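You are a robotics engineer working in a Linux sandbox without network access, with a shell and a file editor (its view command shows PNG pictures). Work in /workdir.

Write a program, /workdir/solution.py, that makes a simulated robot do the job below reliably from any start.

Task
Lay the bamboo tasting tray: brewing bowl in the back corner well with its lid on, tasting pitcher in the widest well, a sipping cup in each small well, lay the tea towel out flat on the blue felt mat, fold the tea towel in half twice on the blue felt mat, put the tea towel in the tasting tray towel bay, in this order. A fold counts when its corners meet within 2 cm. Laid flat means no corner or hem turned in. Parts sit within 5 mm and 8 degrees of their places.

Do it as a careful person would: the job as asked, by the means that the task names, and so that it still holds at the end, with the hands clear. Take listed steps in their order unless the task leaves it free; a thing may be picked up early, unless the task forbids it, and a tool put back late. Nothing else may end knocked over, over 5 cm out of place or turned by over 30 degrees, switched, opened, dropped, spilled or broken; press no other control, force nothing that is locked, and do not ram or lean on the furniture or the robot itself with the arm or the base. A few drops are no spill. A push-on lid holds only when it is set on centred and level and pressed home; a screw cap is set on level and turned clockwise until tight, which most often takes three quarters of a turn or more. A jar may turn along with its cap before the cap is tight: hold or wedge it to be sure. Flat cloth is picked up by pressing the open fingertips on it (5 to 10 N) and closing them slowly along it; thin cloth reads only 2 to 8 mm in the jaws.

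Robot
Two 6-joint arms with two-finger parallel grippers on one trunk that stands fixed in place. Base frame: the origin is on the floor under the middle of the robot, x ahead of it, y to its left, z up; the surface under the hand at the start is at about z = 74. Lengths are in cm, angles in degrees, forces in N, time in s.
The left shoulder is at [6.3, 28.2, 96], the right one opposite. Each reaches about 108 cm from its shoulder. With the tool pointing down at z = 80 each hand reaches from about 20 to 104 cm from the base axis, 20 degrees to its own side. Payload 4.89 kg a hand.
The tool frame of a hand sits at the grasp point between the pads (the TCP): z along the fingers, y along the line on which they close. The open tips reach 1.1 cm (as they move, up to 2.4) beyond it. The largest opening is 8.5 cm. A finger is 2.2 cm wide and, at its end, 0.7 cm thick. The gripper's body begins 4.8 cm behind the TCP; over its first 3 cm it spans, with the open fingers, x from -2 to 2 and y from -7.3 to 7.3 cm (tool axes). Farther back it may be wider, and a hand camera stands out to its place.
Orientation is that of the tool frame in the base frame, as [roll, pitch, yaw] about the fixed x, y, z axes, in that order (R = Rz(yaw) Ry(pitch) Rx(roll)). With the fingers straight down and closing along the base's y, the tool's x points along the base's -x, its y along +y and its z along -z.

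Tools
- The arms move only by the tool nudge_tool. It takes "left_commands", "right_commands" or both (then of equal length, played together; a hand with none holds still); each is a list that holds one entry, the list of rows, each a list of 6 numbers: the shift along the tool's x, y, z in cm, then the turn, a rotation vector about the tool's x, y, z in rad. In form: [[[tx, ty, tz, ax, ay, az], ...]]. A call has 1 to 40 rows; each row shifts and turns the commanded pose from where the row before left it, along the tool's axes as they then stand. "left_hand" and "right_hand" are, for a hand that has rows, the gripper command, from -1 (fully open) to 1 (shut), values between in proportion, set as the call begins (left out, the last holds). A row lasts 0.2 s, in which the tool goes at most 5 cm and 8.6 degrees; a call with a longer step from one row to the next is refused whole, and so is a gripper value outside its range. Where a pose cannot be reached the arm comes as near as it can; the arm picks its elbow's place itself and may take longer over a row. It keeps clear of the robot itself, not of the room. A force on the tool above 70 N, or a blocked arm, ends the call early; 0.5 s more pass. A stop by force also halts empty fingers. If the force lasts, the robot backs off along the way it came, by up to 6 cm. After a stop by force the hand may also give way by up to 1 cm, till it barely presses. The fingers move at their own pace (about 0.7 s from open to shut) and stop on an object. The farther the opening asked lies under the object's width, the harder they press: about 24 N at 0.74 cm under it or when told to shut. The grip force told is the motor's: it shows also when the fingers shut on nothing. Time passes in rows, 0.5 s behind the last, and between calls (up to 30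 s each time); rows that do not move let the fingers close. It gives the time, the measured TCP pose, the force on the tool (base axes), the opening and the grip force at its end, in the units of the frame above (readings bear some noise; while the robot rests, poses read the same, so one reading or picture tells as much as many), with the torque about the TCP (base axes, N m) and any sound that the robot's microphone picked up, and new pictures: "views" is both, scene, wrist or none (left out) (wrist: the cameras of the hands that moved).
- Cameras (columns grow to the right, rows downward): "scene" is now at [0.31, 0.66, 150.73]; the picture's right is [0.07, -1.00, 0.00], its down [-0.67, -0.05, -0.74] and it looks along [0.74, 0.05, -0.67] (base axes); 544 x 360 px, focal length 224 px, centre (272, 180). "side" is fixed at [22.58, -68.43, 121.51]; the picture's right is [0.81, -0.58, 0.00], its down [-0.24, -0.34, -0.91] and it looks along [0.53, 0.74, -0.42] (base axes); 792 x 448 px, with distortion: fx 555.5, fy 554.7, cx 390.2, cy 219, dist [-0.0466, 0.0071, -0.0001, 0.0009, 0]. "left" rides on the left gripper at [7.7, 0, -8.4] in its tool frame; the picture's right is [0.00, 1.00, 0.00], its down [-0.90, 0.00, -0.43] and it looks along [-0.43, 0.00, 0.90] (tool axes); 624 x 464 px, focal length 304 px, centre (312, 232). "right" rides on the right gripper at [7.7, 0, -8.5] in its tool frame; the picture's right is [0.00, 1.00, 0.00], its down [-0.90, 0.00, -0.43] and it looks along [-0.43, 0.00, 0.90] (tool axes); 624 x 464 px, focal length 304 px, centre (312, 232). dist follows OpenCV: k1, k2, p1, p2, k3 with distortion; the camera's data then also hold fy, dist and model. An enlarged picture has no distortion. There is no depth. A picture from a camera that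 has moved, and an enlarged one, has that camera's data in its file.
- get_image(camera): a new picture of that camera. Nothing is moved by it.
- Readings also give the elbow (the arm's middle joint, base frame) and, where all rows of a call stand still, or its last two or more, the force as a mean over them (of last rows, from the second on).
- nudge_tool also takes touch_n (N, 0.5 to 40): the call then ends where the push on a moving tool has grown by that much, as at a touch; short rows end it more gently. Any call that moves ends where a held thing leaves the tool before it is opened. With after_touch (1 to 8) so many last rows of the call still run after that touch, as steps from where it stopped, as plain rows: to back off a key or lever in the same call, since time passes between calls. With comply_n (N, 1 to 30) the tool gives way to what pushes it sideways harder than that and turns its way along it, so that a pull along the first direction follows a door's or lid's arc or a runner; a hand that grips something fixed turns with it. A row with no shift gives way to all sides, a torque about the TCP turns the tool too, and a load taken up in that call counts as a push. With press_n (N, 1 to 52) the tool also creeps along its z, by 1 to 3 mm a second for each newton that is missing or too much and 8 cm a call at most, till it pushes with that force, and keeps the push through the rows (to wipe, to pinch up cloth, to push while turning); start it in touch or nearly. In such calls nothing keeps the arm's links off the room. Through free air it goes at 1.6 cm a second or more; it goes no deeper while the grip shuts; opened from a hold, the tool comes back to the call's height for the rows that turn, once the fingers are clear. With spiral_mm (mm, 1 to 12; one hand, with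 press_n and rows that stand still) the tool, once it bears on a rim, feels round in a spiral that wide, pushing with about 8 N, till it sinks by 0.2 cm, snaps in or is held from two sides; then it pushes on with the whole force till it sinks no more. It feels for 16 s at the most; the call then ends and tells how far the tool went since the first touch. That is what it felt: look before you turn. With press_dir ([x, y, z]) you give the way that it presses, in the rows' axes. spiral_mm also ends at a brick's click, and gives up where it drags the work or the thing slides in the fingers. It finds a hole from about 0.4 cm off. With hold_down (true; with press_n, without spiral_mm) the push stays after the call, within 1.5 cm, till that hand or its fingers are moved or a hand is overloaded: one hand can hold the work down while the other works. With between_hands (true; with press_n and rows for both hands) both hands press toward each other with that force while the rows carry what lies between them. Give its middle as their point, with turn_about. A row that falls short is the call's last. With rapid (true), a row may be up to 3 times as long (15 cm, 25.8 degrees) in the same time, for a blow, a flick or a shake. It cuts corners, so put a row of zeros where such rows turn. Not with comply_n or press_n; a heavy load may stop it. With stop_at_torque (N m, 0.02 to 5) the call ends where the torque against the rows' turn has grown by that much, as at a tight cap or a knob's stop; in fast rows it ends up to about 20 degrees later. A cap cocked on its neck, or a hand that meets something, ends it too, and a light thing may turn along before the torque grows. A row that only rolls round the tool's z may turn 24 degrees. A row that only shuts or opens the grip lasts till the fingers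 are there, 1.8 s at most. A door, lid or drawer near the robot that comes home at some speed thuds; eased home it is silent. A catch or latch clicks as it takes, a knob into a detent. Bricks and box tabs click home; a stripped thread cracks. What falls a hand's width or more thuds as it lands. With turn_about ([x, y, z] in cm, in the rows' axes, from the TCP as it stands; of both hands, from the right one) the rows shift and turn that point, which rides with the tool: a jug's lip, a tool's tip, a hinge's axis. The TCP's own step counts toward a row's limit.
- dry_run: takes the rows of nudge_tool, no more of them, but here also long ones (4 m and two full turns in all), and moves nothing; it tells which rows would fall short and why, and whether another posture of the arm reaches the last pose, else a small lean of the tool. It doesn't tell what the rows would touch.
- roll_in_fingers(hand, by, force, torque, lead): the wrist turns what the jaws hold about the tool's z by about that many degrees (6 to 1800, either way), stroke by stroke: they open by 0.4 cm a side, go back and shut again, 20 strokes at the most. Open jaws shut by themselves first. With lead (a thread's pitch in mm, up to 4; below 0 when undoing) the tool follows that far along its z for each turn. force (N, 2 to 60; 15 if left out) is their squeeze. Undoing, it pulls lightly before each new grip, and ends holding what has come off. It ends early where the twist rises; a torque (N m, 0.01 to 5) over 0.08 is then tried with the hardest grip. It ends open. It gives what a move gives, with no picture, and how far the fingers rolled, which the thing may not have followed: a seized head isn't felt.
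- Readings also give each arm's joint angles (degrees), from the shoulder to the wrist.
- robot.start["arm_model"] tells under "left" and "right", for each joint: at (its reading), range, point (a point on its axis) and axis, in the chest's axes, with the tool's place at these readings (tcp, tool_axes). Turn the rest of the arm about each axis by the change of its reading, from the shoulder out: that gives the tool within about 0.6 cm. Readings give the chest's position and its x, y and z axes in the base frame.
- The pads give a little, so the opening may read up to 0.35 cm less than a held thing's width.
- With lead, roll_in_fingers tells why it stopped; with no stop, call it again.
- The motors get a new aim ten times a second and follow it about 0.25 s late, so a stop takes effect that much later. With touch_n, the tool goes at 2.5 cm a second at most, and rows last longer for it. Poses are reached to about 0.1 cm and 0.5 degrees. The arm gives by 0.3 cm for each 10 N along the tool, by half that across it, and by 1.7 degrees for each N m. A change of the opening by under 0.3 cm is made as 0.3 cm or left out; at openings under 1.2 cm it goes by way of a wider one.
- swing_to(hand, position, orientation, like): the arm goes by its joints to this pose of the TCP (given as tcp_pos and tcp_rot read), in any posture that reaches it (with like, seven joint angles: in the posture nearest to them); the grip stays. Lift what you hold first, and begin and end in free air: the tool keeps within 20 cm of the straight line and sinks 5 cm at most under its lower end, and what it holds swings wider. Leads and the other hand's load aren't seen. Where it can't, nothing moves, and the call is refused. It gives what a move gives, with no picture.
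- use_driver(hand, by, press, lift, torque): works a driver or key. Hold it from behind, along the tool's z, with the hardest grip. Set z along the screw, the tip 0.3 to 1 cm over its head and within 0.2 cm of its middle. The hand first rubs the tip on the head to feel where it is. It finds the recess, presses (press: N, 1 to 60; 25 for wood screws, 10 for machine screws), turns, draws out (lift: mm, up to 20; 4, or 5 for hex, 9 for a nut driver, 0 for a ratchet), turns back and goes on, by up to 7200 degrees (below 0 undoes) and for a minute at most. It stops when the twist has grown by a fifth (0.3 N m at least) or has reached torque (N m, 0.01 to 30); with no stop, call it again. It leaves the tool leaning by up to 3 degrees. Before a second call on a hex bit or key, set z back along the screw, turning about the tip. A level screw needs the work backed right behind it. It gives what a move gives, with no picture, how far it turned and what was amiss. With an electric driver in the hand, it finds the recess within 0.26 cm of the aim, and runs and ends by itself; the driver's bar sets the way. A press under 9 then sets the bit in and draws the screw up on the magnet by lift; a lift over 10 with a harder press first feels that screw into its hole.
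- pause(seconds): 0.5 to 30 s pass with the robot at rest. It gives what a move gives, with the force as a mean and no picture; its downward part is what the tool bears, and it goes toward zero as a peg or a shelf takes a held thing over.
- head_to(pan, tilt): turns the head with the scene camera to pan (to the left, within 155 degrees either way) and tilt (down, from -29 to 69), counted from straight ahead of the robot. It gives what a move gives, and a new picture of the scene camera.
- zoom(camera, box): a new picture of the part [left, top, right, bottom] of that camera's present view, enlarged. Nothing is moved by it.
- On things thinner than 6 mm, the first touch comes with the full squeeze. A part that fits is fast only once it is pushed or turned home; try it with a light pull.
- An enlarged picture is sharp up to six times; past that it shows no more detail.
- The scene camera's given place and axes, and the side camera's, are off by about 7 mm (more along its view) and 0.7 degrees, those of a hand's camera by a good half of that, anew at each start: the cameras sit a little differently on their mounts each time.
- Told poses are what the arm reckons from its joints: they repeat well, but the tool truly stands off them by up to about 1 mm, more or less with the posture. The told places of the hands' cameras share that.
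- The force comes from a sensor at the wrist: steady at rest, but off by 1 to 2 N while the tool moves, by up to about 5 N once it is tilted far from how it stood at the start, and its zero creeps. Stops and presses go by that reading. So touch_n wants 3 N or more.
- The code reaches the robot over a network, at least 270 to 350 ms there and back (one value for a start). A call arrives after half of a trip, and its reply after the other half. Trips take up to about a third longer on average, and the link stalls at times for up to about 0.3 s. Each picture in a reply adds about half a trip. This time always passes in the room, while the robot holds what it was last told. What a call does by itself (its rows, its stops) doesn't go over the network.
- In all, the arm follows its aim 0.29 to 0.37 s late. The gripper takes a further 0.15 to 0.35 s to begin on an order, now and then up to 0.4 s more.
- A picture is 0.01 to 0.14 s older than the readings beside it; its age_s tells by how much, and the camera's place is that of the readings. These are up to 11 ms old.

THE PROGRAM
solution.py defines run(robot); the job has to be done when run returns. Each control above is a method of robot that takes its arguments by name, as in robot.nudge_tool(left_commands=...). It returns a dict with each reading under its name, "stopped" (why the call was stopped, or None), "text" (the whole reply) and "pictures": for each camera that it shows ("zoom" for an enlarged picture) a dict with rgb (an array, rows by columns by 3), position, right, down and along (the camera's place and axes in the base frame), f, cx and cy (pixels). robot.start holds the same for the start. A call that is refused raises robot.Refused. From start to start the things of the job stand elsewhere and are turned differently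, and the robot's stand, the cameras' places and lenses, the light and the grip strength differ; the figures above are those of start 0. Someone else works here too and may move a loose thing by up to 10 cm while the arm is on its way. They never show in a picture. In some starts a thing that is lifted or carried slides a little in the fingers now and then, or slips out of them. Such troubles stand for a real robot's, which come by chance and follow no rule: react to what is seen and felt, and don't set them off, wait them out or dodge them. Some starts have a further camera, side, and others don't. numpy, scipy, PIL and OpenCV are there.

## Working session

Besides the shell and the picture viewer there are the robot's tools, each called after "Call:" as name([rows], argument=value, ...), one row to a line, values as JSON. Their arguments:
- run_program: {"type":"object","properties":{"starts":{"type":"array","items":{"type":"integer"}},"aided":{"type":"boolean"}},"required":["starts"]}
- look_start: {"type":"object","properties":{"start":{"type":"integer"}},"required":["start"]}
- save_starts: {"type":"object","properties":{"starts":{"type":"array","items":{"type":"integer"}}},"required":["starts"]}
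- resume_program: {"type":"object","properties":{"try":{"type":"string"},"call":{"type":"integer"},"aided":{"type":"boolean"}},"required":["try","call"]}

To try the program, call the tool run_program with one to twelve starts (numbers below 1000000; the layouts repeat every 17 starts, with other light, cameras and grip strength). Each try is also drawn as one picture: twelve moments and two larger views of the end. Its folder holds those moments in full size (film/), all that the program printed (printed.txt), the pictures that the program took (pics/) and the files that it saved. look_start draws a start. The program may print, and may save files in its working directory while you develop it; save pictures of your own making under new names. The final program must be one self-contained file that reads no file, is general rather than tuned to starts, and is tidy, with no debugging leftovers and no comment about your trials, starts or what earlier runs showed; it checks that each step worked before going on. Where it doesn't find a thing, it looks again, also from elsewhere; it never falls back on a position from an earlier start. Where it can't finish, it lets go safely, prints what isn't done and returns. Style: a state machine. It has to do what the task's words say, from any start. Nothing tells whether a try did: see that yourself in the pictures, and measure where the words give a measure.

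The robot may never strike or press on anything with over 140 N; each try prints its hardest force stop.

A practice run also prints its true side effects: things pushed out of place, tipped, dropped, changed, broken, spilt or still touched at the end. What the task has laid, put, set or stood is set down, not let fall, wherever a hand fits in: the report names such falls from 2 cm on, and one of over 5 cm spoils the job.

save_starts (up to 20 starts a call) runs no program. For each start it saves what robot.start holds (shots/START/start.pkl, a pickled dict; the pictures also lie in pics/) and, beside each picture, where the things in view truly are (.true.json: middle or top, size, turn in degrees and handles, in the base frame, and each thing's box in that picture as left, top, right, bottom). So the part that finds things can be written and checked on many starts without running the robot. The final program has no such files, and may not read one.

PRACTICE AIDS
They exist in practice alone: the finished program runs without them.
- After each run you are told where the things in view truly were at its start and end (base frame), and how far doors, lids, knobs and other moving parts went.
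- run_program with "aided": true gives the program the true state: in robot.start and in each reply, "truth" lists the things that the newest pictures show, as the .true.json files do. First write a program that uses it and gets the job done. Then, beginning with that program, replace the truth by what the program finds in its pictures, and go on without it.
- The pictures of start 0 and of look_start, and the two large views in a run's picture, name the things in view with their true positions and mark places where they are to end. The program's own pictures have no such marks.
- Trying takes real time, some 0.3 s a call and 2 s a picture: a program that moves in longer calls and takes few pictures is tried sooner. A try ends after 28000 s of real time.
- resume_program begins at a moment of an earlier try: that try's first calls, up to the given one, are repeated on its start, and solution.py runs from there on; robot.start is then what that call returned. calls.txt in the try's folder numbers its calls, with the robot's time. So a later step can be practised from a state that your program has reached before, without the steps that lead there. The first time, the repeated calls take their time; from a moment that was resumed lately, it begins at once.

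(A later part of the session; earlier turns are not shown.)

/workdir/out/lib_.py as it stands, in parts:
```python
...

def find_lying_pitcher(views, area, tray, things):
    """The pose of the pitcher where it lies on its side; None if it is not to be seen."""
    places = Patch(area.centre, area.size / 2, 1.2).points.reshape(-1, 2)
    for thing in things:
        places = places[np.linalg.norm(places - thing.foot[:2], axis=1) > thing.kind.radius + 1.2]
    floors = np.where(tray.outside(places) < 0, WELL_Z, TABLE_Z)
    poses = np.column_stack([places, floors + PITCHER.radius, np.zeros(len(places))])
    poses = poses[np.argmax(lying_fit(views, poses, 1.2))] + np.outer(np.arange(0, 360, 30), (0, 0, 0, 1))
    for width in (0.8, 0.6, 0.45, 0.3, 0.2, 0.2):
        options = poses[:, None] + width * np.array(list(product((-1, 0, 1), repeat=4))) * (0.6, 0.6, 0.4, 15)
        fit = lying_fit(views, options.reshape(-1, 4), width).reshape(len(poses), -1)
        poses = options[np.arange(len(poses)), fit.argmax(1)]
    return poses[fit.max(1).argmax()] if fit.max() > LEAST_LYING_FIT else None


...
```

Call:
run_program(starts=[0,1,2,3,4,5,6,7], aided=true)

```text
start 0: the program ran to its end; ended at 568 s after 233 calls; force stops 0; side effects: none; picture: runs/063_start0/film.png
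truly, at the start (base frame, cm): bamboo tasting tray middle [73.7, 30.3, 75.1], turned -91.0 degrees; brewing bowl middle [91.9, 48.8, 76.4], turned -7.0 degrees; tasting pitcher middle [90.9, 25.2, 76.4], turned -3.0 degrees; sipping cup middle [91.5, 16.2, 75.4], turned 2.0 degrees; sipping cup middle [104.1, 18.1, 75.4], turned -13.0 degrees; brewing bowl lid middle [96.8, 34.3, 75.3], turned 4.0 degrees; tea towel middle [77.4, -31.9, 75.4], its own corners [[80.0, -33.5, 74.1], [85.5, -37.3, 74.1], [72.6, -39.1, 74.1], [66.9, -22.2, 74.7]], 37% lying open; blue felt mat top [81.0, -5.5, 74.4], turned -90.0 degrees; tasting tray towel bay top [73.6, 23.5, 74.6], turned -91.0 degrees; bamboo size sign middle [74.0, -56.0, 80.9], turned -85.0 degrees
truly, at the end (base frame, cm): bamboo tasting tray middle [73.7, 30.3, 75.1], turned -91.0 degrees; brewing bowl middle [78.9, 43.8, 77.7], turned -6.0 degrees; tasting pitcher middle [78.7, 36.9, 77.7], turned -2.0 degrees; sipping cup middle [91.5, 16.2, 75.4], turned 2.0 degrees; sipping cup middle [104.1, 18.1, 75.4], turned -13.0 degrees; brewing bowl lid middle [78.8, 43.7, 80.8], turned 61.0 degrees; tea towel middle [77.4, -31.9, 75.4], its own corners [[80.0, -33.5, 74.1], [85.5, -37.3, 74.1], [72.6, -39.1, 74.1], [66.9, -22.2, 74.7]], 37% lying open; blue felt mat top [81.0, -5.5, 74.4], turned -90.0 degrees; tasting tray towel bay top [73.6, 23.5, 74.6], turned -91.0 degrees; bamboo size sign middle [74.0, -56.0, 80.9], turned -85.0 degrees; folded green t-shirt middle [74.3, -55.7, 77.1], turned -89.0 degrees; folded green t-shirt middle [75.4, -56.4, 75.0], turned -91.0 degrees; lacquer tray middle [94.5, -55.0, 74.6], turned -90.0 degrees

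start 1: the program ran to its end; ended at 609 s after 248 calls; force stops 0; side effects: none; picture: runs/063_start1/film.png
truly, at the start (base frame, cm): bamboo tasting tray middle [72.2, 36.6, 75.1], turned -86.0 degrees; brewing bowl middle [93.8, 48.5, 76.4], turned 17.0 degrees; tasting pitcher middle [94.2, 27.5, 76.4], turned -7.0 degrees; sipping cup middle [89.0, 16.7, 75.4], turned 9.0 degrees; sipping cup middle [104.8, 15.4, 75.4], turned -21.0 degrees; brewing bowl lid middle [96.0, 35.7, 75.3], turned 3.0 degrees; tea towel middle [77.4, -31.9, 75.4], its own corners [[80.0, -33.5, 74.1], [85.5, -37.3, 74.1], [72.6, -39.1, 74.1], [66.9, -22.2, 74.7]], 37% lying open; blue felt mat top [81.0, -5.5, 74.4], turned -90.0 degrees; tasting tray towel bay top [72.7, 29.8, 74.6], turned -86.0 degrees; bamboo size sign middle [74.0, -56.0, 80.9], turned -85.0 degrees; folded green t-shirt middle [74.3, -55.7, 77.1], turned -89.0 degrees; folded green t-shirt middle [75.4, -56.4, 75.0], turned -91.0 degrees
truly, at the end (base frame, cm): bamboo tasting tray middle [72.2, 36.6, 75.1], turned -86.0 degrees; brewing bowl middle [76.2, 50.6, 77.7], turned 17.0 degrees; tasting pitcher middle [76.7, 43.9, 77.7], turned 4.0 degrees; sipping cup middle [89.0, 16.7, 75.4], turned 9.0 degrees; sipping cup middle [104.8, 15.4, 75.4], turned -21.0 degrees; brewing bowl lid middle [76.2, 50.6, 80.8], turned 17.0 degrees; tea towel middle [77.4, -31.9, 75.4], its own corners [[80.0, -33.5, 74.1], [85.5, -37.3, 74.1], [72.6, -39.1, 74.1], [66.9, -22.2, 74.7]], 37% lying open; blue felt mat top [81.0, -5.5, 74.4], turned -90.0 degrees; tasting tray towel bay top [72.7, 29.8, 74.6], turned -86.0 degrees; bamboo size sign middle [74.0, -56.0, 80.9], turned -85.0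 degrees; folded green t-shirt middle [74.3, -55.7, 77.1], turned -89.0 degrees; folded green t-shirt middle [75.4, -56.4, 75.0], turned -91.0 degrees; lacquer tray middle [94.5, -55.0, 74.6], turned -90.0 degrees

start 2: the program ran to its end; ended at 619 s after 252 calls; force stops 0; side effects: none; picture: runs/063_start2/film.png
truly, at the start (base frame, cm): bamboo tasting tray middle [74.0, 32.7, 75.1], turned -86.0 degrees; brewing bowl middle [93.2, 45.3, 76.4], turned 11.0 degrees; tasting pitcher middle [94.6, 27.7, 76.4], turned -10.0 degrees; sipping cup middle [90.8, 19.5, 75.4], turned -14.0 degrees; sipping cup middle [101.0, 17.4, 75.4], turned 21.0 degrees; brewing bowl lid middle [96.8, 35.9, 75.3], turned 2.0 degrees; tea towel middle [77.4, -31.9, 75.4], its own corners [[80.0, -33.5, 74.1], [85.5, -37.3, 74.1], [72.6, -39.1, 74.1], [66.9, -22.2, 74.7]], 37% lying open; blue felt mat top [81.0, -5.5, 74.4], turned -90.0 degrees; tasting tray towel bay top [74.4, 25.9, 74.6], turned -86.0 degrees
truly, at the end (base frame, cm): bamboo tasting tray middle [74.0, 32.7, 75.1], turned -86.0 degrees; brewing bowl middle [77.9, 46.6, 77.7], turned 11.0 degrees; tasting pitcher middle [100.4, 29.4, 76.5], turned 120.0 degrees; sipping cup middle [90.8, 19.5, 75.4], turned -14.0 degrees; sipping cup middle [101.0, 17.4, 75.4], turned 21.0 degrees; brewing bowl lid middle [78.0, 46.5, 80.8], turned 16.0 degrees; tea towel middle [77.4, -31.9, 75.4], its own corners [[80.0, -33.5, 74.1], [85.5, -37.3, 74.1], [72.6, -39.1, 74.1], [66.9, -22.2, 74.7]], 37% lying open; blue felt mat top [81.0, -5.5, 74.4], turned -90.0 degrees; tasting tray towel bay top [74.4, 25.9, 74.6], turned -86.0 degrees; bamboo size sign middle [74.0, -56.0, 80.9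], turned -85.0 degrees; folded green t-shirt middle [74.3, -55.7, 77.1], turned -89.0 degrees; folded green t-shirt middle [75.4, -56.4, 75.0], turned -91.0 degrees; lacquer tray middle [94.5, -55.0, 74.6], turned -90.0 degrees

start 3: the program ran to its end; ended at 742 s after 300 calls; force stops 0; side effects: none; picture: runs/063_start3/film.png
truly, at the start (base frame, cm): bamboo tasting tray middle [72.8, 36.4, 75.1], turned -96.0 degrees; brewing bowl middle [94.2, 49.5, 76.4], turned -22.0 degrees; tasting pitcher middle [92.6, 27.2, 76.4], turned -4.0 degrees; sipping cup middle [91.0, 15.9, 75.4], turned 3.0 degrees; sipping cup middle [103.6, 7.7, 75.4], turned -34.0 degrees; brewing bowl lid middle [95.3, 38.0, 75.3], turned -14.0 degrees; tea towel middle [77.4, -31.9, 75.4], its own corners [[80.0, -33.5, 74.1], [85.5, -37.3, 74.1], [72.6, -39.1, 74.1], [66.9, -22.2, 74.7]], 37% lying open; blue felt mat top [81.0, -5.5, 74.4], turned -90.0 degrees; tasting tray towel bay top [72.1, 29.6, 74.6], turned -96.0 degrees; bamboo size sign middle [74.0, -56.0, 80.9], turned -85.0 degrees; folded green t-shirt middle [74.3, -55.7, 77.1], turned -89.0 degrees; folded green t-shirt middle [75.4, -56.4, 75.0], turned -91.0 degrees
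truly, at the end (base frame, cm): bamboo tasting tray middle [72.7, 36.4, 75.1], turned -96.0 degrees; brewing bowl middle [79.0, 49.4, 77.7], turned -17.0 degrees; tasting pitcher middle [78.4, 42.6, 77.8], turned -12.0 degrees; sipping cup middle [91.0, 15.9, 75.4], turned 3.0 degrees; sipping cup middle [103.6, 7.7, 75.4], turned -34.0 degrees; brewing bowl lid middle [78.9, 49.4, 80.8], turned -14.0 degrees; tea towel middle [77.4, -31.9, 75.4], its own corners [[80.0, -33.5, 74.1], [85.5, -37.3, 74.1], [72.6, -39.1, 74.1], [66.9, -22.2, 74.7]], 37% lying open; blue felt mat top [81.0, -5.5, 74.4], turned -90.0 degrees; tasting tray towel bay top [72.0, 29.6, 74.6], turned -96.0 degrees; bamboo size sign middle [74.0, -56.0, 80.9], turned -85.0 degrees; folded green t-shirt middle [74.3, -55.7, 77.1], turned -89.0 degrees; folded green t-shirt middle [75.4, -56.4, 75.0], turned -91.0 degrees; lacquer tray middle [94.5, -55.0, 74.6], turned -90.0 degrees

start 4: the program ran to its end; ended at 536 s after 218 calls; force stops 0; side effects: none; picture: runs/063_start4/film.png
truly, at the start (base frame, cm): bamboo tasting tray middle [71.6, 35.5, 75.1], turned -88.0 degrees; brewing bowl middle [101.4, 36.8, 76.4], turned -3.0 degrees; tasting pitcher middle [87.8, 26.3, 76.4], turned 12.0 degrees; sipping cup middle [91.0, 16.3, 75.4], turned 5.0 degrees; sipping cup middle [96.4, 24.9, 75.4], turned -22.0 degrees; brewing bowl lid middle [91.4, 40.0, 75.3], turned 3.0 degrees; tea towel middle [77.4, -31.9, 75.4], its own corners [[80.0, -33.5, 74.1], [85.5, -37.3, 74.1], [72.6, -39.1, 74.1], [66.9, -22.2, 74.7]], 37% lying open; blue felt mat top [81.0, -5.5, 74.4], turned -90.0 degrees; tasting tray towel bay top [71.8, 28.7, 74.6], turned -88.0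 degrees; bamboo size sign middle [74.0, -56.0, 80.9], turned -85.0 degrees; folded green t-shirt middle [74.3, -55.7, 77.1], turned -89.0 degrees; folded green t-shirt middle [75.4, -56.4, 75.0], turned -91.0 degrees
truly, at the end (base frame, cm): bamboo tasting tray middle [71.6, 35.5, 75.1], turned -88.0 degrees; brewing bowl middle [76.0, 49.3, 77.7], turned 42.0 degrees; tasting pitcher middle [76.2, 42.6, 77.7], turned 2.0 degrees; sipping cup middle [91.0, 16.3, 75.4], turned 5.0 degrees; sipping cup middle [96.4, 24.9, 75.4], turned -22.0 degrees; brewing bowl lid middle [76.0, 49.2, 80.8], turned 2.0 degrees; tea towel middle [77.4, -31.9, 75.4], its own corners [[80.0, -33.5, 74.1], [85.5, -37.3, 74.1], [72.6, -39.1, 74.1], [66.9, -22.2, 74.7]], 37% lying open; blue felt mat top [81.0, -5.5, 74.4], turned -90.0 degrees; tasting tray towel bay top [71.8, 28.7, 74.6], turned -88.0 degrees; bamboo size sign middle [74.0, -56.0, 80.9], turned -85.0 degrees; folded green t-shirt middle [74.3, -55.7, 77.1], turned -89.0 degrees; folded green t-shirt middle [75.4, -56.4, 75.0], turned -91.0 degrees; lacquer tray middle [94.5, -55.0, 74.6], turned -90.0 degrees

start 5: the program ran to its end; ended at 616 s after 250 calls; force stops 0; side effects: none; picture: runs/063_start5/film.png
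truly, at the start (base frame, cm): bamboo tasting tray middle [73.3, 36.4, 75.1], turned -94.0 degrees; brewing bowl middle [97.3, 47.7, 76.4], turned 16.0 degrees; tasting pitcher middle [94.0, 28.0, 76.4], turned 0.0 degrees; sipping cup middle [91.6, 17.1, 75.4], turned 4.0 degrees; sipping cup middle [100.4, 19.0, 75.4], turned 5.0 degrees; brewing bowl lid middle [97.5, 35.9, 75.3], turned 3.0 degrees; tea towel middle [77.4, -31.9, 75.4], its own corners [[80.0, -33.5, 74.1], [85.5, -37.3, 74.1], [72.6, -39.1, 74.1], [66.9, -22.2, 74.7]], 37% lying open; blue felt mat top [81.0, -5.5, 74.4], turned -90.0 degrees; tasting tray towel bay top [72.8, 29.6, 74.6], turned -94.0 degrees
truly, at the end (base frame, cm): bamboo tasting tray middle [73.3, 36.4, 75.1], turned -94.0 degrees; brewing bowl middle [79.3, 49.6, 77.7], turned 31.0 degrees; tasting pitcher middle [78.9, 42.9, 77.7], turned -3.0 degrees; sipping cup middle [91.6, 17.1, 75.4], turned 4.0 degrees; sipping cup middle [100.4, 19.0, 75.4], turned 5.0 degrees; brewing bowl lid middle [79.3, 49.6, 80.8], turned 18.0 degrees; tea towel middle [77.4, -31.9, 75.4], its own corners [[80.0, -33.5, 74.1], [85.5, -37.3, 74.1], [72.6, -39.1, 74.1], [66.9, -22.2, 74.7]], 37% lying open; blue felt mat top [81.0, -5.5, 74.4], turned -90.0 degrees; tasting tray towel bay top [72.8, 29.6, 74.6], turned -94.0 degrees; bamboo size sign middle [74.0, -56.0, 80.9], turned -85.0 degrees; folded green t-shirt middle [74.3, -55.7, 77.1], turned -89.0 degrees; folded green t-shirt middle [75.4, -56.4, 75.0], turned -91.0 degrees; lacquer tray middle [94.5, -55.0, 74.6], turned -90.0 degrees

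start 6: the program ran to its end; ended at 514 s after 217 calls; force stops 0; side effects: none; picture: runs/063_start6/film.png
truly, at the start (base frame, cm): bamboo tasting tray middle [72.8, 34.3, 75.1], turned -91.0 degrees; brewing bowl middle [97.0, 44.5, 76.4], turned -24.0 degrees; tasting pitcher middle [93.6, 26.7, 76.4], turned 4.0 degrees; sipping cup middle [89.1, 18.6, 75.4], turned -23.0 degrees; sipping cup middle [103.5, 18.4, 75.4], turned -5.0 degrees; brewing bowl lid middle [95.8, 35.2, 75.3], turned 4.0 degrees; tea towel middle [77.4, -31.9, 75.4], its own corners [[80.0, -33.5, 74.1], [85.5, -37.3, 74.1], [72.6, -39.1, 74.1], [66.9, -22.2, 74.7]], 37% lying open; blue felt mat top [81.0, -5.5, 74.4], turned -90.0 degrees; tasting tray towel bay top [72.6, 27.5, 74.6], turned -91.0 degrees; bamboo size sign middle [74.0, -56.0, 80.9], turned -85.0 degrees; folded green t-shirt middle [74.3, -55.7, 77.1], turned -89.0 degrees
truly, at the end (base frame, cm): bamboo tasting tray middle [72.8, 34.3, 75.1], turned -91.0 degrees; brewing bowl middle [78.0, 47.9, 77.7], turned -10.0 degrees; tasting pitcher middle [78.0, 41.1, 77.7], turned -2.0 degrees; sipping cup middle [89.1, 18.6, 75.4], turned -23.0 degrees; sipping cup middle [103.5, 18.4, 75.4], turned -5.0 degrees; brewing bowl lid middle [77.9, 48.0, 80.8], turned 19.0 degrees; tea towel middle [77.4, -31.9, 75.4], its own corners [[80.0, -33.5, 74.1], [85.5, -37.3, 74.1], [72.6, -39.1, 74.1], [66.9, -22.2, 74.7]], 37% lying open; blue felt mat top [81.0, -5.5, 74.4], turned -90.0 degrees; tasting tray towel bay top [72.6, 27.5, 74.6], turned -91.0 degrees; bamboo size sign middle [74.0, -56.0, 80.9], turned -85.0 degrees; folded green t-shirt middle [74.3, -55.7, 77.1], turned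 -89.0 degrees; folded green t-shirt middle [75.4, -56.4, 75.0], turned -91.0 degrees; lacquer tray middle [94.5, -55.0, 74.6], turned -90.0 degrees

start 7: the program ran to its end; ended at 475 s after 212 calls; force stops 0; side effects: none; picture: runs/063_start7/film.png
truly, at the start (base frame, cm): bamboo tasting tray middle [74.0, 35.4, 75.1], turned -88.0 degrees; brewing bowl middle [92.3, 44.0, 76.4], turned 4.0 degrees; tasting pitcher middle [91.5, 27.5, 76.4], turned -6.0 degrees; sipping cup middle [90.3, 15.4, 75.4], turned -2.0 degrees; sipping cup middle [104.9, 16.1, 75.4], turned 22.0 degrees; brewing bowl lid middle [94.0, 35.7, 75.3], turned -6.0 degrees; tea towel middle [77.4, -31.9, 75.4], its own corners [[80.0, -33.5, 74.1], [85.5, -37.3, 74.1], [72.6, -39.1, 74.1], [66.9, -22.2, 74.7]], 37% lying open; blue felt mat top [81.0, -5.5, 74.4], turned -90.0 degrees; tasting tray towel bay top [74.2, 28.6, 74.6], turned -88.0 degrees
truly, at the end (base frame, cm): bamboo tasting tray middle [74.0, 35.4, 75.1], turned -88.0 degrees; brewing bowl middle [78.6, 49.0, 77.7], turned -11.0 degrees; tasting pitcher middle [78.9, 42.3, 77.7], turned 0.0 degrees; sipping cup middle [90.3, 15.4, 75.4], turned -2.0 degrees; sipping cup middle [104.9, 16.1, 75.4], turned 22.0 degrees; brewing bowl lid middle [78.6, 49.0, 80.8], turned -6.0 degrees; tea towel middle [77.4, -31.9, 75.4], its own corners [[80.0, -33.5, 74.1], [85.5, -37.3, 74.1], [72.6, -39.1, 74.1], [66.9, -22.2, 74.7]], 37% lying open; blue felt mat top [81.0, -5.5, 74.4], turned -90.0 degrees; tasting tray towel bay top [74.2, 28.6, 74.6], turned -88.0 degrees; bamboo size sign middle [74.0, -56.0, 80.9], turned -85.0 degrees; folded green t-shirt middle [74.3, -55.7, 77.1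], turned -89.0 degrees; folded green t-shirt middle [75.4, -56.4, 75.0], turned -91.0 degrees; lacquer tray middle [94.5, -55.0, 74.6], turned -90.0 degrees
```

```bash
cd /workdir; for s in 0 1 2 3 4 5 6 7; do echo "== $s"; grep "NOTE\|PRINT" runs/063_start$s/log.txt | grep -v "lies on its\|bowl (\| lid (\|Not done" | sed 's/NOTE //; s/_pitcher//; s/take_thing cher/take/; s/ cher//; s/^right[^(]*/right /' | cut -c1-110; done
```

```text
== 0
take ([90.9, 25.2, 76.4], -3.0, 0) 
right ([75.8, 25.9, 77.1], -105.0, 89) [ 75.46  25.94  77.2  -14.25]
  plan [(-14, -40), (-14, 50)]
take ([76.9, 2.5, 76.8], -45.0, 180) 
right ([80.1, 28.8, 77.1], 62.0, 89) [ 80.05  28.79  77.26 152.25]
  plan [(-28, 45), (-103, -45)]
take ([77.0, 2.7, 76.8], 41.0, 0) 
take_thing  cup ([78.7, 36.9, 77.7], -2.0, 0) 
== 1
take ([94.2, 27.5, 76.4], -7.0, 0) 
right ([72.7, 35.4, 77.1], -19.0, 89) [ 72.71  35.36  77.22 252.75]
  plan [(-107, -55), (-107, 35)]
take ([76.9, 2.5, 76.8], -94.0, 0) 
right ([75.7, 35.7, 77.1], -58.0, 89) [75.74 35.72 77.2  31.5 ]
  plan [(-148, 0), (-29, 0)]
right ([76.9, 2.4, 76.9], 62.0, 89) [ 76.73   2.39  77.1  152.25]
  plan [(-28, 35), (-103, -55)]
take ([77.0, 2.7, 76.8], 31.0, 0) 
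take_thing  cup ([76.7, 43.9, 77.7], 4.0, 0) 
== 2
take ([94.6, 27.7, 76.4], -10.0, 0) 
right ([77.6, 31.9, 77.1], -62.0, 89) [ 77.59  31.84  77.2  210.75]
  plan [(-149, -50), (-89, 40)]
take ([77.1, 2.4, 76.8], -77.0, 0) 
PRINT inspect_tray: the tasting pitcher is not to be seen
PRINT inspect_tray: the tasting pitcher is not to be seen
PRINT inspect_tray: the tasting pitcher is not to be seen
PRINT inspect_tray: the tasting pitcher is not to be seen
PRINT inspect_tray: the tasting pitcher is not to be seen
PRINT inspect_tray: the tasting pitcher is not to be seen
== 3
take ([92.6, 27.2, 76.4], -4.0, 0) 
right ([85.7, 22.6, 76.4], 35.0, 89) [ 85.55  22.58  76.62 120.75]
  plan [(-59, 0), (-29, 0)]
right ([76.9, 2.6, 76.8], 64.0, 89) [ 76.82   2.54  76.96 151.5 ]
  plan [(-28, 35), (-104, -55)]
take ([76.9, 2.7, 76.8], 64.0, 0) 
right ([86.2, 28.5, 76.5], -134.0, 89) [ 86.15  28.43  76.7  136.5 ]
  plan [(-44, 40), (-104, -50)]
PRINT right: the pitcher is no longer where it was
right ([86.2, 28.5, 76.5], -134.0, 89) [ 86.15  28.43  76.78 135.75]
  plan [(-44, 35), (-104, -55)]
take ([77.0, 2.9, 76.8], -151.0, 0) 
take_thing  cup ([78.4, 42.6, 77.8], -12.0, 2) 
== 4
take ([87.8, 26.3, 76.4], 12.0, 0) 
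right ([76.5, 32.3, 77.1], -106.0, 89) [ 76.45  32.35  77.26 165.  ]
  plan [(-15, 35), (-105, -55)]
take ([77.1, 2.8, 76.8], 125.0, 0) 
right ([76.3, 31.7, 77.0], -92.0, 89) [ 76.27  31.78  77.2  362.25]
  plan [(2, -40), (-58, 50)]
take ([77.2, 2.2, 76.8], 137.0, 0) 
take_thing  cup ([76.2, 42.6, 77.7], 2.0, 0) 
== 5
take ([94.0, 28.0, 76.4], 0.0, 0) 
right ([74.8, 33.0, 77.1], 76.0, 89) [ 74.57  33.11  77.22 344.25]
  plan [(-16, -45), (-16, 45)]
take ([77.3, 2.6, 76.9], 46.0, 179) 
right ([93.3, 41.9, 76.5], -35.0, 89) [93.32 41.84 76.64 57.75]
  plan [(-122, -10), (-29, -10)]
right ([77.0, 2.7, 76.8], 59.0, 89) [ 77.09   2.69  77.02 152.25]
  plan [(-28, 35), (-103, -55)]
take ([77.1, 2.7, 76.8], -91.0, 0) 
take_thing  cup ([78.9, 42.9, 77.7], -3.0, 0) 
== 6
take ([93.6, 26.7, 76.4], 4.0, 0) 
right ([74.6, 33.0, 77.1], -134.0, 89) [ 74.68  32.98  77.2  313.5 ]
  plan [(-46, -55), (-46, 35)]
take ([77.1, 2.4, 76.8], -86.0, 0) 
right ([73.7, 34.1, 77.1], -134.0, 89) [ 73.78  34.09  77.24 284.25]
  plan [(-76, -55), (-76, 35)]
take ([77.0, 2.4, 76.8], -77.0, 0) 
take_thing  cup ([78.0, 41.1, 77.7], -2.0, 0) 
== 7
take ([91.5, 27.5, 76.4], -6.0, 0) 
right ([78.1, 33.4, 77.1], -25.0, 89) [ 78.13  33.23  77.16 299.25]
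  plan [(-61, -55), (-61, 35)]
take ([77.0, 2.3, 76.8], -60.0, 0) 
take ([88.8, 40.2, 76.4], 142.0, 0) 
take ([78.7, 42.3, 77.7], 49.0, 0) 
take_thing  cup ([78.9, 42.3, 77.7], 0.0, 0) 
```

```bash
cd /workdir && ls src dev out | head -100 && wc -l src/*.py && cat tools/build.py
```

```text
dev:
base.py
common.py
data.py
dbg.py
e1.py
e10.py
e11.py
e12.py
e13.py
e14.py
e15.py
e16.py
e17.py
e18.py
e2.py
e3.py
e4.py
e5.py
e6.py
e7.py
e8.py
e9.py
fold1.py
h.py
p6_flip.py
r55.py
src_030
src_035
src_049
src_062
src_before_port
tw.py
v.py
x.py
x036.py
x038.py
x2.py
x50.py
x53.py
x63.py

out:
E.pkl
a.png
arm.py
cal.pkl
callof.py
ctx.py
e1.py
e2.py
e3.py
e4.py
ed.py
ed1.py
ed2.py
ed49.py
ed50.py
ed55.py
flat.pkl
l.txt
lib_.py
m.png
m1.png
m2.png
mkctx.py
seats.pkl
spout.pkl
t1.py
t10.py
t11.py
t12.py
t13.py
t14.py
t15.py
t16.py
t17.py
t18.py
t19.py
t2.py
t20.py
t21.py
t22.py
t23.py
t24.py
t25.py
t26.py
t27.py
t28.py
t29.py
t3.py
t30.py
t31.py
t32.py
t33.py
t34.py
t35.py
t36.py
t4.py
t40.py
   143 src/p0_geometry.py
   308 src/p1_robot.py
    68 src/p2_mat.py
   283 src/p3_tray.py
   137 src/p4_serve.py
   166 src/p5_towel.py
   343 src/p6_cloth.py
   110 src/p7_fold.py
   414 src/p8_job.py
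  1972 total
import glob
parts = [open(f).read().strip("\n") for f in sorted(glob.glob("/workdir/src/p*.py"))]
open("/workdir/solution.py", "w").write("\n\n\n".join(parts) + "\n")
```

```bash
cd /workdir && cat src/p3*.py
```

```text
# ---------------------------------------------------------------- the tray and the tea things

@dataclass(frozen=True)
class Kind:
    """A round tea thing: its circular edges as (radius, height), and where the pads take it."""
    name: str
    count: int
    radius: float
    height: float
    edges: tuple
    grip_width: float
    bite: float
    blue: bool = False


BOWL = Kind("brewing bowl", 1, 3.2, 4.8, ((3.2, 4.8), (2.97, 4.8)), 6.35, 2.0)
LID = Kind("lid", 1, 3.25, 2.58, ((3.23, 0.72), (1.02, 2.58), (0.82, 2.58)), 2.0, 0.82)
PITCHER = Kind("tasting pitcher", 1, 2.6, 4.8, ((2.51, 4.8), (2.2, 4.8)), 5.0, 2.2)
CUP = Kind("sipping cup", 2, 2.4, 2.75, ((2.36, 2.65), (2.06, 2.7)), 4.75, 1.7, blue=True)
KINDS = (BOWL, LID, PITCHER, CUP)

# The pitcher's wall from its lip down: height over its middle, radius, and how far the wall faces upward.
PITCHER_PROFILE = ((2.4, 2.5, 90), (2.4, 2.5, 65), (2.35, 2.5, 35), (1.5, 2.35, 0), (0.2, 2.45, 0), (-1.2, 2.5, 0),
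                   (-2.05, 2.3, -35), (-2.3, 2.05, -65), (-2.4, 1.85, -90))

TRAY_SIZE = np.array([21.6, 35.6])
TRAY_WALL = 0.6
RIM_Z, DECK_Z, WELL_Z, BAY_Z = TABLE_Z + 2.2, TABLE_Z + 1.8, TABLE_Z + 1.3, TABLE_Z + 0.6
DECK_EDGE = 3.5
LID_SEAT = 4.2
LEAST_SCORE = 0.29
LEAST_SAMENESS = 0.4
LEAST_LYING_FIT = 0.52
HOVER = 10.0
# The wells in the tray's axes, in the order in which they are filled, with their radii.
WELLS = ((BOWL, (5.0, 13.5), 2.15), (PITCHER, (5.0, 6.8), 2.6), (CUP, (-5.0, 13.5), 1.85), (CUP, (-5.0, 6.8), 1.85))


@dataclass
class Thing:
    kind: Kind
    foot: np.ndarray
    score: float = 1.0

    @property
    def top(self):
        return self.foot[2] + self.kind.height

    @property
    def rim(self):
        return lifted(self.foot[:2] + self.kind.radius * direction(np.arange(0, 360, 15)).T, self.top)

    def clearance(self, points):
        return float(np.maximum(np.linalg.norm(points[:, :2] - self.foot[:2], axis=1) - self.kind.radius,
                                points[:, 2] - self.top).min())


class Patch:
    """A horizontal grid onto which pictures are laid; its first index runs along x."""

    def __init__(self, centre, half, step):
        self.step = step
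        count = 2 * np.round(np.broadcast_to(half, 2) / step).astype(int) + 1
        self.low = np.asarray(centre, float)[:2] - step * (count // 2)
        self.points = self.place(np.moveaxis(np.indices(count), 0, -1))
        self.known_edges = {}

    def place(self, index):
        return self.low + self.step * np.asarray(index, float)

    def seen(self, view, image, z):
        return view.sample(image, lifted(self.points, z))

    def edges(self, views, z):
        """Edges at height z, summed over the views: their doubled angles as complex numbers, and the views' count."""
        if z in self.known_edges:
            return self.known_edges[z]
        field, count = 0, 0
        for view in views:
            image = cv2.GaussianBlur(self.seen(view, view.rgb, z), (0, 0), 0.06 / self.step)
            slope = (cv2.Sobel(image, -1, 0, 1) + 1j * cv2.Sobel(image, -1, 1, 0)) / (8 * self.step)
            strongest = cv2.dilate((np.abs(slope) ** 2).mean(-1), np.ones((2 * round(0.12 / self.step) + 1,) * 2))
            faint = 0.25 * (image.mean(-1) + 0.1)
            clear = cv2.erode(self.seen(view, view.clear, z), np.ones((7, 7)))
            field = field + clear * (slope ** 2).mean(-1) / (strongest + faint ** 2)
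            count = count + clear
        self.known_edges[z] = field, count
        return field, count

    def ring_fit(self, edges, radius):
        """For every centre, how well the edges follow a circle of that radius, from -1 to 1."""
        offset = Patch((0, 0), radius + 2 * self.step, self.step).points @ (1, 1j)
        ring = np.maximum(1 - np.abs(np.abs(offset) - radius) / self.step, 0)
        ring /= ring.sum()
        spokes = ring * np.exp(2j * np.angle(offset))
        field, count = edges
        fit = correlate(field.real, spokes.real) + correlate(field.imag, spokes.imag)
        return fit / np.maximum(correlate(count, ring), 0.7)

    def peak(self, field):
        """The place of a field's highest value, between the grid's points."""
        index = np.array(np.unravel_index(np.argmax(field), field.shape))
        around = np.pad(field, 1, mode="edge")[index[0]:index[0] + 3, index[1]:index[1] + 3]
        lines = np.array([around[:, 1], around[1]])
        return self.place(index + (lines[:, 2] - lines[:, 0]) / (2 * lines @ (-1, 2, -1) + 1e-6))


def correlate(field, kernel):
    return cv2.filter2D(field.astype(np.float32), -1, kernel, borderType=cv2.BORDER_CONSTANT)


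def likeness(patch, views, kind, foot_z):
    """For every place of the patch, how much the pictures look like that thing standing there."""
    weights = np.sqrt([radius for radius, _ in kind.edges])
    fit = np.average([patch.ring_fit(patch.edges(views, foot_z + height), radius)
                      for radius, height in kind.edges], 0, weights)
    radius, height = kind.edges[0]
    right, count = 0, 0
    for view in views:
        colour = view.coloured(BLUE) if kind.blue else (view.hsv[..., 1] < 0.22).astype(np.float32)
        right = right + patch.seen(view, colour * view.clear, foot_z + height)
        count = count + patch.seen(view, view.clear, foot_z + height)
    disc = (np.linalg.norm(Patch((0, 0), radius, patch.step).points, axis=-1) < radius).astype(np.float32)
    return fit * np.clip(correlate(right, disc) / (0.6 * correlate(count, disc) + 1), 0, 1)


def locate(views, kind, foot, reach):
    """The best match for a thing of this kind within reach of a place."""
    patch = Patch(foot, reach + kind.radius + 0.5, 0.06)
    field = likeness(patch, views, kind, foot[2]) * (np.abs(patch.points - foot[:2]).max(-1) <= reach)
    return Thing(kind, lifted(patch.peak(field), foot[2]), float(field.max()))


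def find_things(views, area, tray, mat):
    """The tea things that stand upright in an area, on the table, the mat or the tray."""
    table = Patch(area.centre, area.size / 2, 0.12)
    deck, bay = (Patch(tray.at(0, middle), 13.0, 0.12) for middle in (10.5, -6.8))
    floors = [(table, TABLE_Z, tray.outside(table.points) > 1, KINDS),
              (deck, WELL_Z, tray.outside(deck.points) < 0, KINDS),
              (deck, WELL_Z + LID_SEAT, tray.outside(deck.points) < 0, [LID]),
              (bay, BAY_Z, bay_of(tray).outside(bay.points) < 0, KINDS)]
    matches = []
    for patch, z, where, kinds in floors:
        for kind in kinds:
            field = likeness(patch, views, kind, z) * where
            for xy in patch.place(np.argwhere((field > 0.2) & (field == ndimage.maximum_filter(field, 25)))):
                matches.append(locate(views, kind, lifted(xy, MAT_Z if mat.outside(xy) < 0 else z), 0.5))
    things = []
    for match in sorted(matches, key=lambda thing: -thing.score):
        if (match.score > LEAST_SCORE and sum(thing.kind is match.kind for thing in things) < match.kind.count
                and all(dist(thing.foot[:2], match.foot[:2]) > 4.2 or stacked(thing, match) for thing in things)):
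            things.append(match)
    return things


def spout_heading(views, pitcher):
    """The heading in which the bright rim bulges outward."""
    angles = np.arange(360.0)
    points = lifted(pitcher.foot[:2] + np.multiply.outer([2.3, 2.65, 3.1], direction(angles).T), pitcher.top - 0.1)
    bulge = sum((view.sample(view.rgb, points).mean(-1).T @ (-0.5, 1, -0.5)) * view.sample(view.clear, points).min(0)
                for view in views)
    return angles[np.argmax(ndimage.gaussian_filter1d(bulge, 9, mode="wrap"))]


def lying_fit(views, poses, width):
    """For poses (x, y, z, heading of the mouth) of a lying pitcher, how much paler it is within their outlines."""
    along, radius, slope = np.repeat(PITCHER_PROFILE, 20, 0).T
    ring = np.tile(direction(np.arange(0, 360, 18)), len(PITCHER_PROFILE))
    spins = Rotation.from_euler("z", poses[:, 3:], degrees=True).as_matrix()
    points = poses[:, None, :3] + np.column_stack([along, *(radius * ring)]) @ spins.transpose(0, 2, 1)
    normals = np.column_stack([direction(slope)[1], *(direction(slope)[0] * ring)]) @ spins.transpose(0, 2, 1)
    total = count = 0
    for view in views:
        pale, rays = np.log(cv2.GaussianBlur(view.rgb.min(-1), (0, 0), 0.8) + 0.05), points - view.position
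        slant = (rays * normals).sum(-1) / np.linalg.norm(rays, axis=-1)
        weight = np.exp(-(slant / 0.2) ** 2) * view.sample(view.clear, points + width * normals)
        step = view.sample(pale, points - width * normals) - view.sample(pale, points + width * normals)
        total, count = total + (weight * np.tanh(step / 0.25)).sum(1), count + weight.sum(1)
    return total / np.maximum(count, 25 * np.sqrt(len(views)))


def find_lying_pitcher(views, area, tray, things):
    """The pose of the pitcher where it lies on its side; None if it is not to be seen."""
    places = Patch(area.centre, area.size / 2, 1.2).points.reshape(-1, 2)
    for thing in things:
        places = places[np.linalg.norm(places - thing.foot[:2], axis=1) > thing.kind.radius + 1.2]
    floors = np.where(tray.outside(places) < 0, WELL_Z, TABLE_Z)
    poses = np.column_stack([places, floors + PITCHER.radius, np.zeros(len(places))])
    poses = poses[np.argmax(lying_fit(views, poses, 1.2))] + np.outer(np.arange(0, 360, 30), (0, 0, 0, 1))
    for width in (0.8, 0.6, 0.45, 0.3, 0.2, 0.2):
        options = poses[:, None] + width * np.array(list(product((-1, 0, 1), repeat=4))) * (0.6, 0.6, 0.4, 15)
        fit = lying_fit(views, options.reshape(-1, 4), width).reshape(len(poses), -1)
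        poses = options[np.arange(len(poses)), fit.argmax(1)]
    return poses[fit.max(1).argmax()] if fit.max() > LEAST_LYING_FIT else None


def sameness(before, after, thing):
    """How alike a held thing looks in two pictures of the hand's camera; it falls if the thing slides."""
    inside = before.clear - before.without(thing.rim).clear
    details = [np.tanh(cv2.Laplacian(cv2.GaussianBlur(np.log(view.rgb.mean(-1) + 0.05), (0, 0), 2.0), -1) / 0.005)
               for view in (before, after)]
    return np.corrcoef(*(detail[inside > 0] for detail in details))[0, 1]


def bay_of(tray):
    near = TRAY_WALL - TRAY_SIZE[1] / 2
    return Rect(tray.at(0, (near + DECK_EDGE) / 2), tray.yaw,
                np.array([TRAY_SIZE[0] - 2 * TRAY_WALL, DECK_EDGE - near]))


def tray_clearance(tray, points):
    beside = np.maximum(tray.outside(points), -bay_of(tray).outside(points))
    return float(np.maximum(beside, points[:, 2] - RIM_Z + 0.6).min())


def stacked(first, second):
    return {first.kind, second.kind} == {BOWL, LID} and abs(first.foot[2] - second.foot[2]) > LID_SEAT - 1


def tray_edges():
    """Points on the tray's edges in its own axes, with the edges' normals, by height."""
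    def outline(half):
        along = np.linspace(-0.95, 0.95, 24)
        return [(point * half, normal) for side in (-1, 1) for t in along
                for point, normal in ((np.array([side, t]), 0.0), (np.array([t, side]), 90.0))]

    deck = [(np.add(centre, radius * direction(angle)), angle)
            for _, centre, radius in WELLS for angle in range(0, 360, 15)]
    deck += [(np.array([x, DECK_EDGE]), 90.0) for x in np.linspace(-9, 9, 24)]
    return {RIM_Z: outline(TRAY_SIZE / 2) + outline(TRAY_SIZE / 2 - TRAY_WALL), DECK_Z: deck}


def rough_place(views, colour, z, area, narrowest):
    """The rectangle round the largest stretch of a colour in an area, leaving out narrow parts."""
    patch = Patch(area.centre, area.size / 2, 0.4)
    votes = sum(patch.seen(view, view.coloured(colour) * view.clear, z) for view in views)
    count = sum(patch.seen(view, view.clear, z) for view in views)
    brush = np.ones((round(narrowest / patch.step),) * 2)
    mask = largest(ndimage.binary_opening(ndimage.binary_closing(votes > 0.5 * count + 0.01), brush))
    return Rect.around(patch.points[mask]) if mask.sum() * patch.step ** 2 > 150 else None


def fit_tray(views, guess, reach):
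    """The tray's pose that suits the pictures' edges best near a guess, and how well it does."""
    patch = Patch(guess.centre, 21 + reach, 0.08)
    layers = [(patch.edges(views, z), np.array([point for point, _ in model]) @ (1, 1j),
               np.radians([normal for _, normal in model])) for z, model in tray_edges().items()]

    def fit(poses):
        spin = np.exp(1j * np.radians(poses[:, 2:]))
        total = seen = 0
        for (field, count), points, normals in layers:
            at = points * spin + (poses[:, :2] @ (1, 1j))[:, None]
            index = np.round((np.dstack([at.real, at.imag]) - patch.low) / patch.step).astype(int)
            index = tuple(np.clip(index, 0, len(field) - 1).transpose(2, 0, 1))
            total = total + (field[index] * np.exp(-2j * normals) / spin ** 2).real.sum(1)
            seen = seen + count[index].sum(1)
        return total / np.maximum(seen, 40)

    best = np.r_[guess.centre, guess.yaw]
    for span, steps in ((reach, round(reach / 0.14)), (0.2, 5)):
        line = np.linspace(-span, span, 2 * steps + 1)
        poses = best + np.array(list(product(line, line, 3 * line)))
        scores = np.concatenate([fit(part) for part in np.array_split(poses, 1 + len(poses) // 2000)])
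        best = poses[np.argmax(scores)]
    return Rect(best[:2], best[2], TRAY_SIZE), scores.max()


def find_tray(views, area, last_seen):
    """The tray, with the deck at the end that its second axis points to."""
    if last_seen is not None:
        tray, score = fit_tray(views, last_seen, 0.45)
        if score > 1.3 * LEAST_SCORE:
            return tray
    rough = rough_place(views, BAMBOO, RIM_Z, area, 1.2)
    if rough is None:
        return None
    yaw = rough.yaw + (90 if rough.size[0] > rough.size[1] else 0)
    tray, score = max((fit_tray(views, Rect(rough.centre, yaw + flip, TRAY_SIZE), 1.4) for flip in (0, 180)),
                      key=lambda result: result[1])
    return tray if score > LEAST_SCORE else None
```

```bash
cd /workdir && cat out/t64.py; echo ------; cat out/t63.py; echo -----; cat dev/data.py
```

```text
import sys,time; sys.path.insert(0,'/workdir/out')
from t63 import *
from multiprocessing import Pool
def rundata(run,nums):
    E,mat=L.calibrate([runview(L,run,n) for n in picnums(run,'left')[1:6]],np.array([81.,-5.5]))
    V=[runview(L,run,n,E) for n in nums]; area=L.Rect(mat.centre+(5,25),0.,np.array([58.,80.]))
    tray=L.find_tray(V,area,None); return V,tray,mat,L.find_things(V,area,tray,mat)
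def one(s):
    if isinstance(s,str):
        V,t,tray,mat,d=load(s); K={k.name:k for k in L.KINDS}
        things=[L.Thing(K[n],f,sc) for n,f,sc in d['found']]
        things+=[L.Thing(L.BOWL,np.array(x['centre'])) for x in d['truth'] if 'bowl' in x['name'] and x['tilt']>6]
    else:
        V,tray,mat,things=rundata(*s[:2]); t=dict(centre=s[2],yaw=0); s=s[0]
    area=L.Rect(mat.centre+(5,25),0.,np.array([58.,80.])); t0=time.time()
    L.find_lying_pitcher(V,area,tray,things); P,F=L.DBG; k=F.argmax(); p=P[k]
    other=[F[np.abs(L.wrap(P[:,3]-p[3]-a))<45].max(initial=0) for a in (180,90,270)]
    single=[L.lying_fit([v],p[None],0.4)[0].round(2) for v in V[:3]]
    return (s,(p[:3]-t['centre']).round(1),round(p[3]),t['yaw'],F[k].round(2),np.round(other,2),[float(x) for x in single],'P' if any(x.kind is L.PITCHER for x in things) else '',round(time.time()-t0,1))
if __name__=='__main__':
    with Pool(2) as p: R=p.map(one,SETS+[('062_start173',[126,128,131,133,136,138,140,142],[97.7,27.9,76.5]),('062_start173',[104,107,109,111],[0,0,0]),('062_start176',[176,178,180,182],[0,0,0])],1)
    for r in R: print(*r)
------
import sys,glob; sys.path.insert(0,'/workdir/dev')
from data import *
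L=lib()
SETS=['85/t_236','86/t_144','87/t_065','88/t_210','89/t_144','90/t_240','91/t_094','91/t_239','92/t_086','92/t_231','93/t_202','94/t_173','94/t_202','95/t_080','96/t_086','95/t_254']
def load(s):
    d=pickle.load(open(f'/workdir/runs/038_start{s}.pkl','rb'))
    V=[]
    for j,p,a,f,c,cl in d['views']:
        rgb=cv2.imdecode(j,1).astype(np.float32)/128
        V.append(L.View(rgb,p,a,f,c,np.unpackbits(cl)[:rgb.shape[0]*rgb.shape[1]].reshape(rgb.shape[:2]).astype(np.float32)))
    t=[t for t in d['truth'] if 'pitcher' in t['name']][0]
    return V,t,L.Rect(d['tray'][0],d['tray'][1],L.TRAY_SIZE),L.Rect(*d['mat']),d
def crop(v,c,size=120):
    uv=v.project(np.array(c)); h=4.6*v.focal/np.linalg.norm(v.position-c)*1.15
    M=np.array([[2*h/size,0,uv[0]-h],[0,2*h/size,uv[1]-h]])
    return u8(cv2.warpAffine(v.rgb,M,(size,size),flags=cv2.WARP_INVERSE_MAP|cv2.INTER_LINEAR)),M
if __name__=='__main__':
    ims=[]
    for s in SETS:
        V,t,*_=load(s); ims+=[crop(v,t['centre'])[0] for v in V]
    save('m.png',grid(ims,16))
-----
import pickle, json, glob, sys, cv2, numpy as np
sys.path.insert(0,'/workdir')
def lib():
    ns={}
    src=''.join(open(f).read() for f in sorted(glob.glob('/workdir/src/p*.py')))
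    open('/workdir/out/lib_.py','w').write(src)
    sys.path.insert(0,'/workdir/out')
    import importlib, lib_
    return importlib.reload(lib_)
def views(s, run='010'):
    d=pickle.load(open(f'/workdir/runs/{run}_start{s}/views.pkl','rb'))
    for k in d: d[k]['rgb']=cv2.imdecode(d[k]['rgb'],1)
    return d
def truth(s):
    T=[]
    seen=set()
    for f in sorted(glob.glob(f'/workdir/shots/{s}/pics/*.true.json')):
        for t in json.load(open(f))['things']:
            k=(t['name'],tuple(t.get('centre',t.get('top'))))
            if k not in seen: seen.add(k); T.append(t)
    return T
def start(s): return pickle.load(open(f'/workdir/shots/{s}/start.pkl','rb'))
def save(f,rgb): cv2.imwrite('/workdir/out/'+f, rgb[...,::-1] if rgb.ndim==3 else rgb)
def grid(ims,cols):
    H=max(i.shape[0] for i in ims); W=max(i.shape[1] for i in ims)
    ims=[cv2.copyMakeBorder(i if i.ndim==3 else np.dstack([i]*3),0,H-i.shape[0],0,W-i.shape[1],0) for i in ims]
    while len(ims)%cols: ims.append(ims[0]*0)
    return np.vstack([np.hstack(ims[i:i+cols]) for i in range(0,len(ims),cols)])
S=[0,1,3,10,11,12]
def mk(L,s,d,k,err=np.zeros(6)):
    hand='right' if k[0]=='r' else 'left'
    g=L.white_balance(start(s)['pictures'][hand]['rgb'])
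    return L.View.of(d[k],g).shifted(err).without_fingers(*d[k]['tool'])
def errs(): return pickle.load(open('/workdir/out/E.pkl','rb'))
def u8(a): return np.clip(a*255,0,255).astype(np.uint8)

def runpic(run, n):
    f=glob.glob(f'/workdir/runs/{run}/pics/{n:03d}_*.json')
    f=[x for x in f if 'true' not in x][0] if isinstance(n,int) else None
    return loadpic(f)
def loadpic(f):
    d=json.load(open(f)); d['rgb']=cv2.imread(f[:-5]+'.png')[...,::-1]; d['name']=f.split('_')[-1][:-5]
    return d
def tool_of(p):
    T=np.array([[0,1,0],[-.9025,0,-.4307],[-.4307,0,.9025]]).T
    C=np.column_stack([p['right'],p['down'],p['along']])
    from scipy.spatial.transform import Rotation
    R=Rotation.from_matrix(C@T.T).as_matrix()
    return np.array(p['position'])-R@[7.7,0,-8.45],R
def runview(L, run, n, err=np.zeros(6), opening=8.5):
    p=runpic(run,n); g=L.white_balance(loadpic(f"/workdir/runs/{run}/pics/000_{p['name']}.json")['rgb'])
    v=L.View.of(p,g).shifted(err)
    return v.without_fingers(*tool_of(p),opening) if p['name'] in('left','right') else v
def picnums(run,name): return sorted(int(f.split('/')[-1][:3]) for f in glob.glob(f'/workdir/runs/{run}/pics/*_{name}.png'))
```

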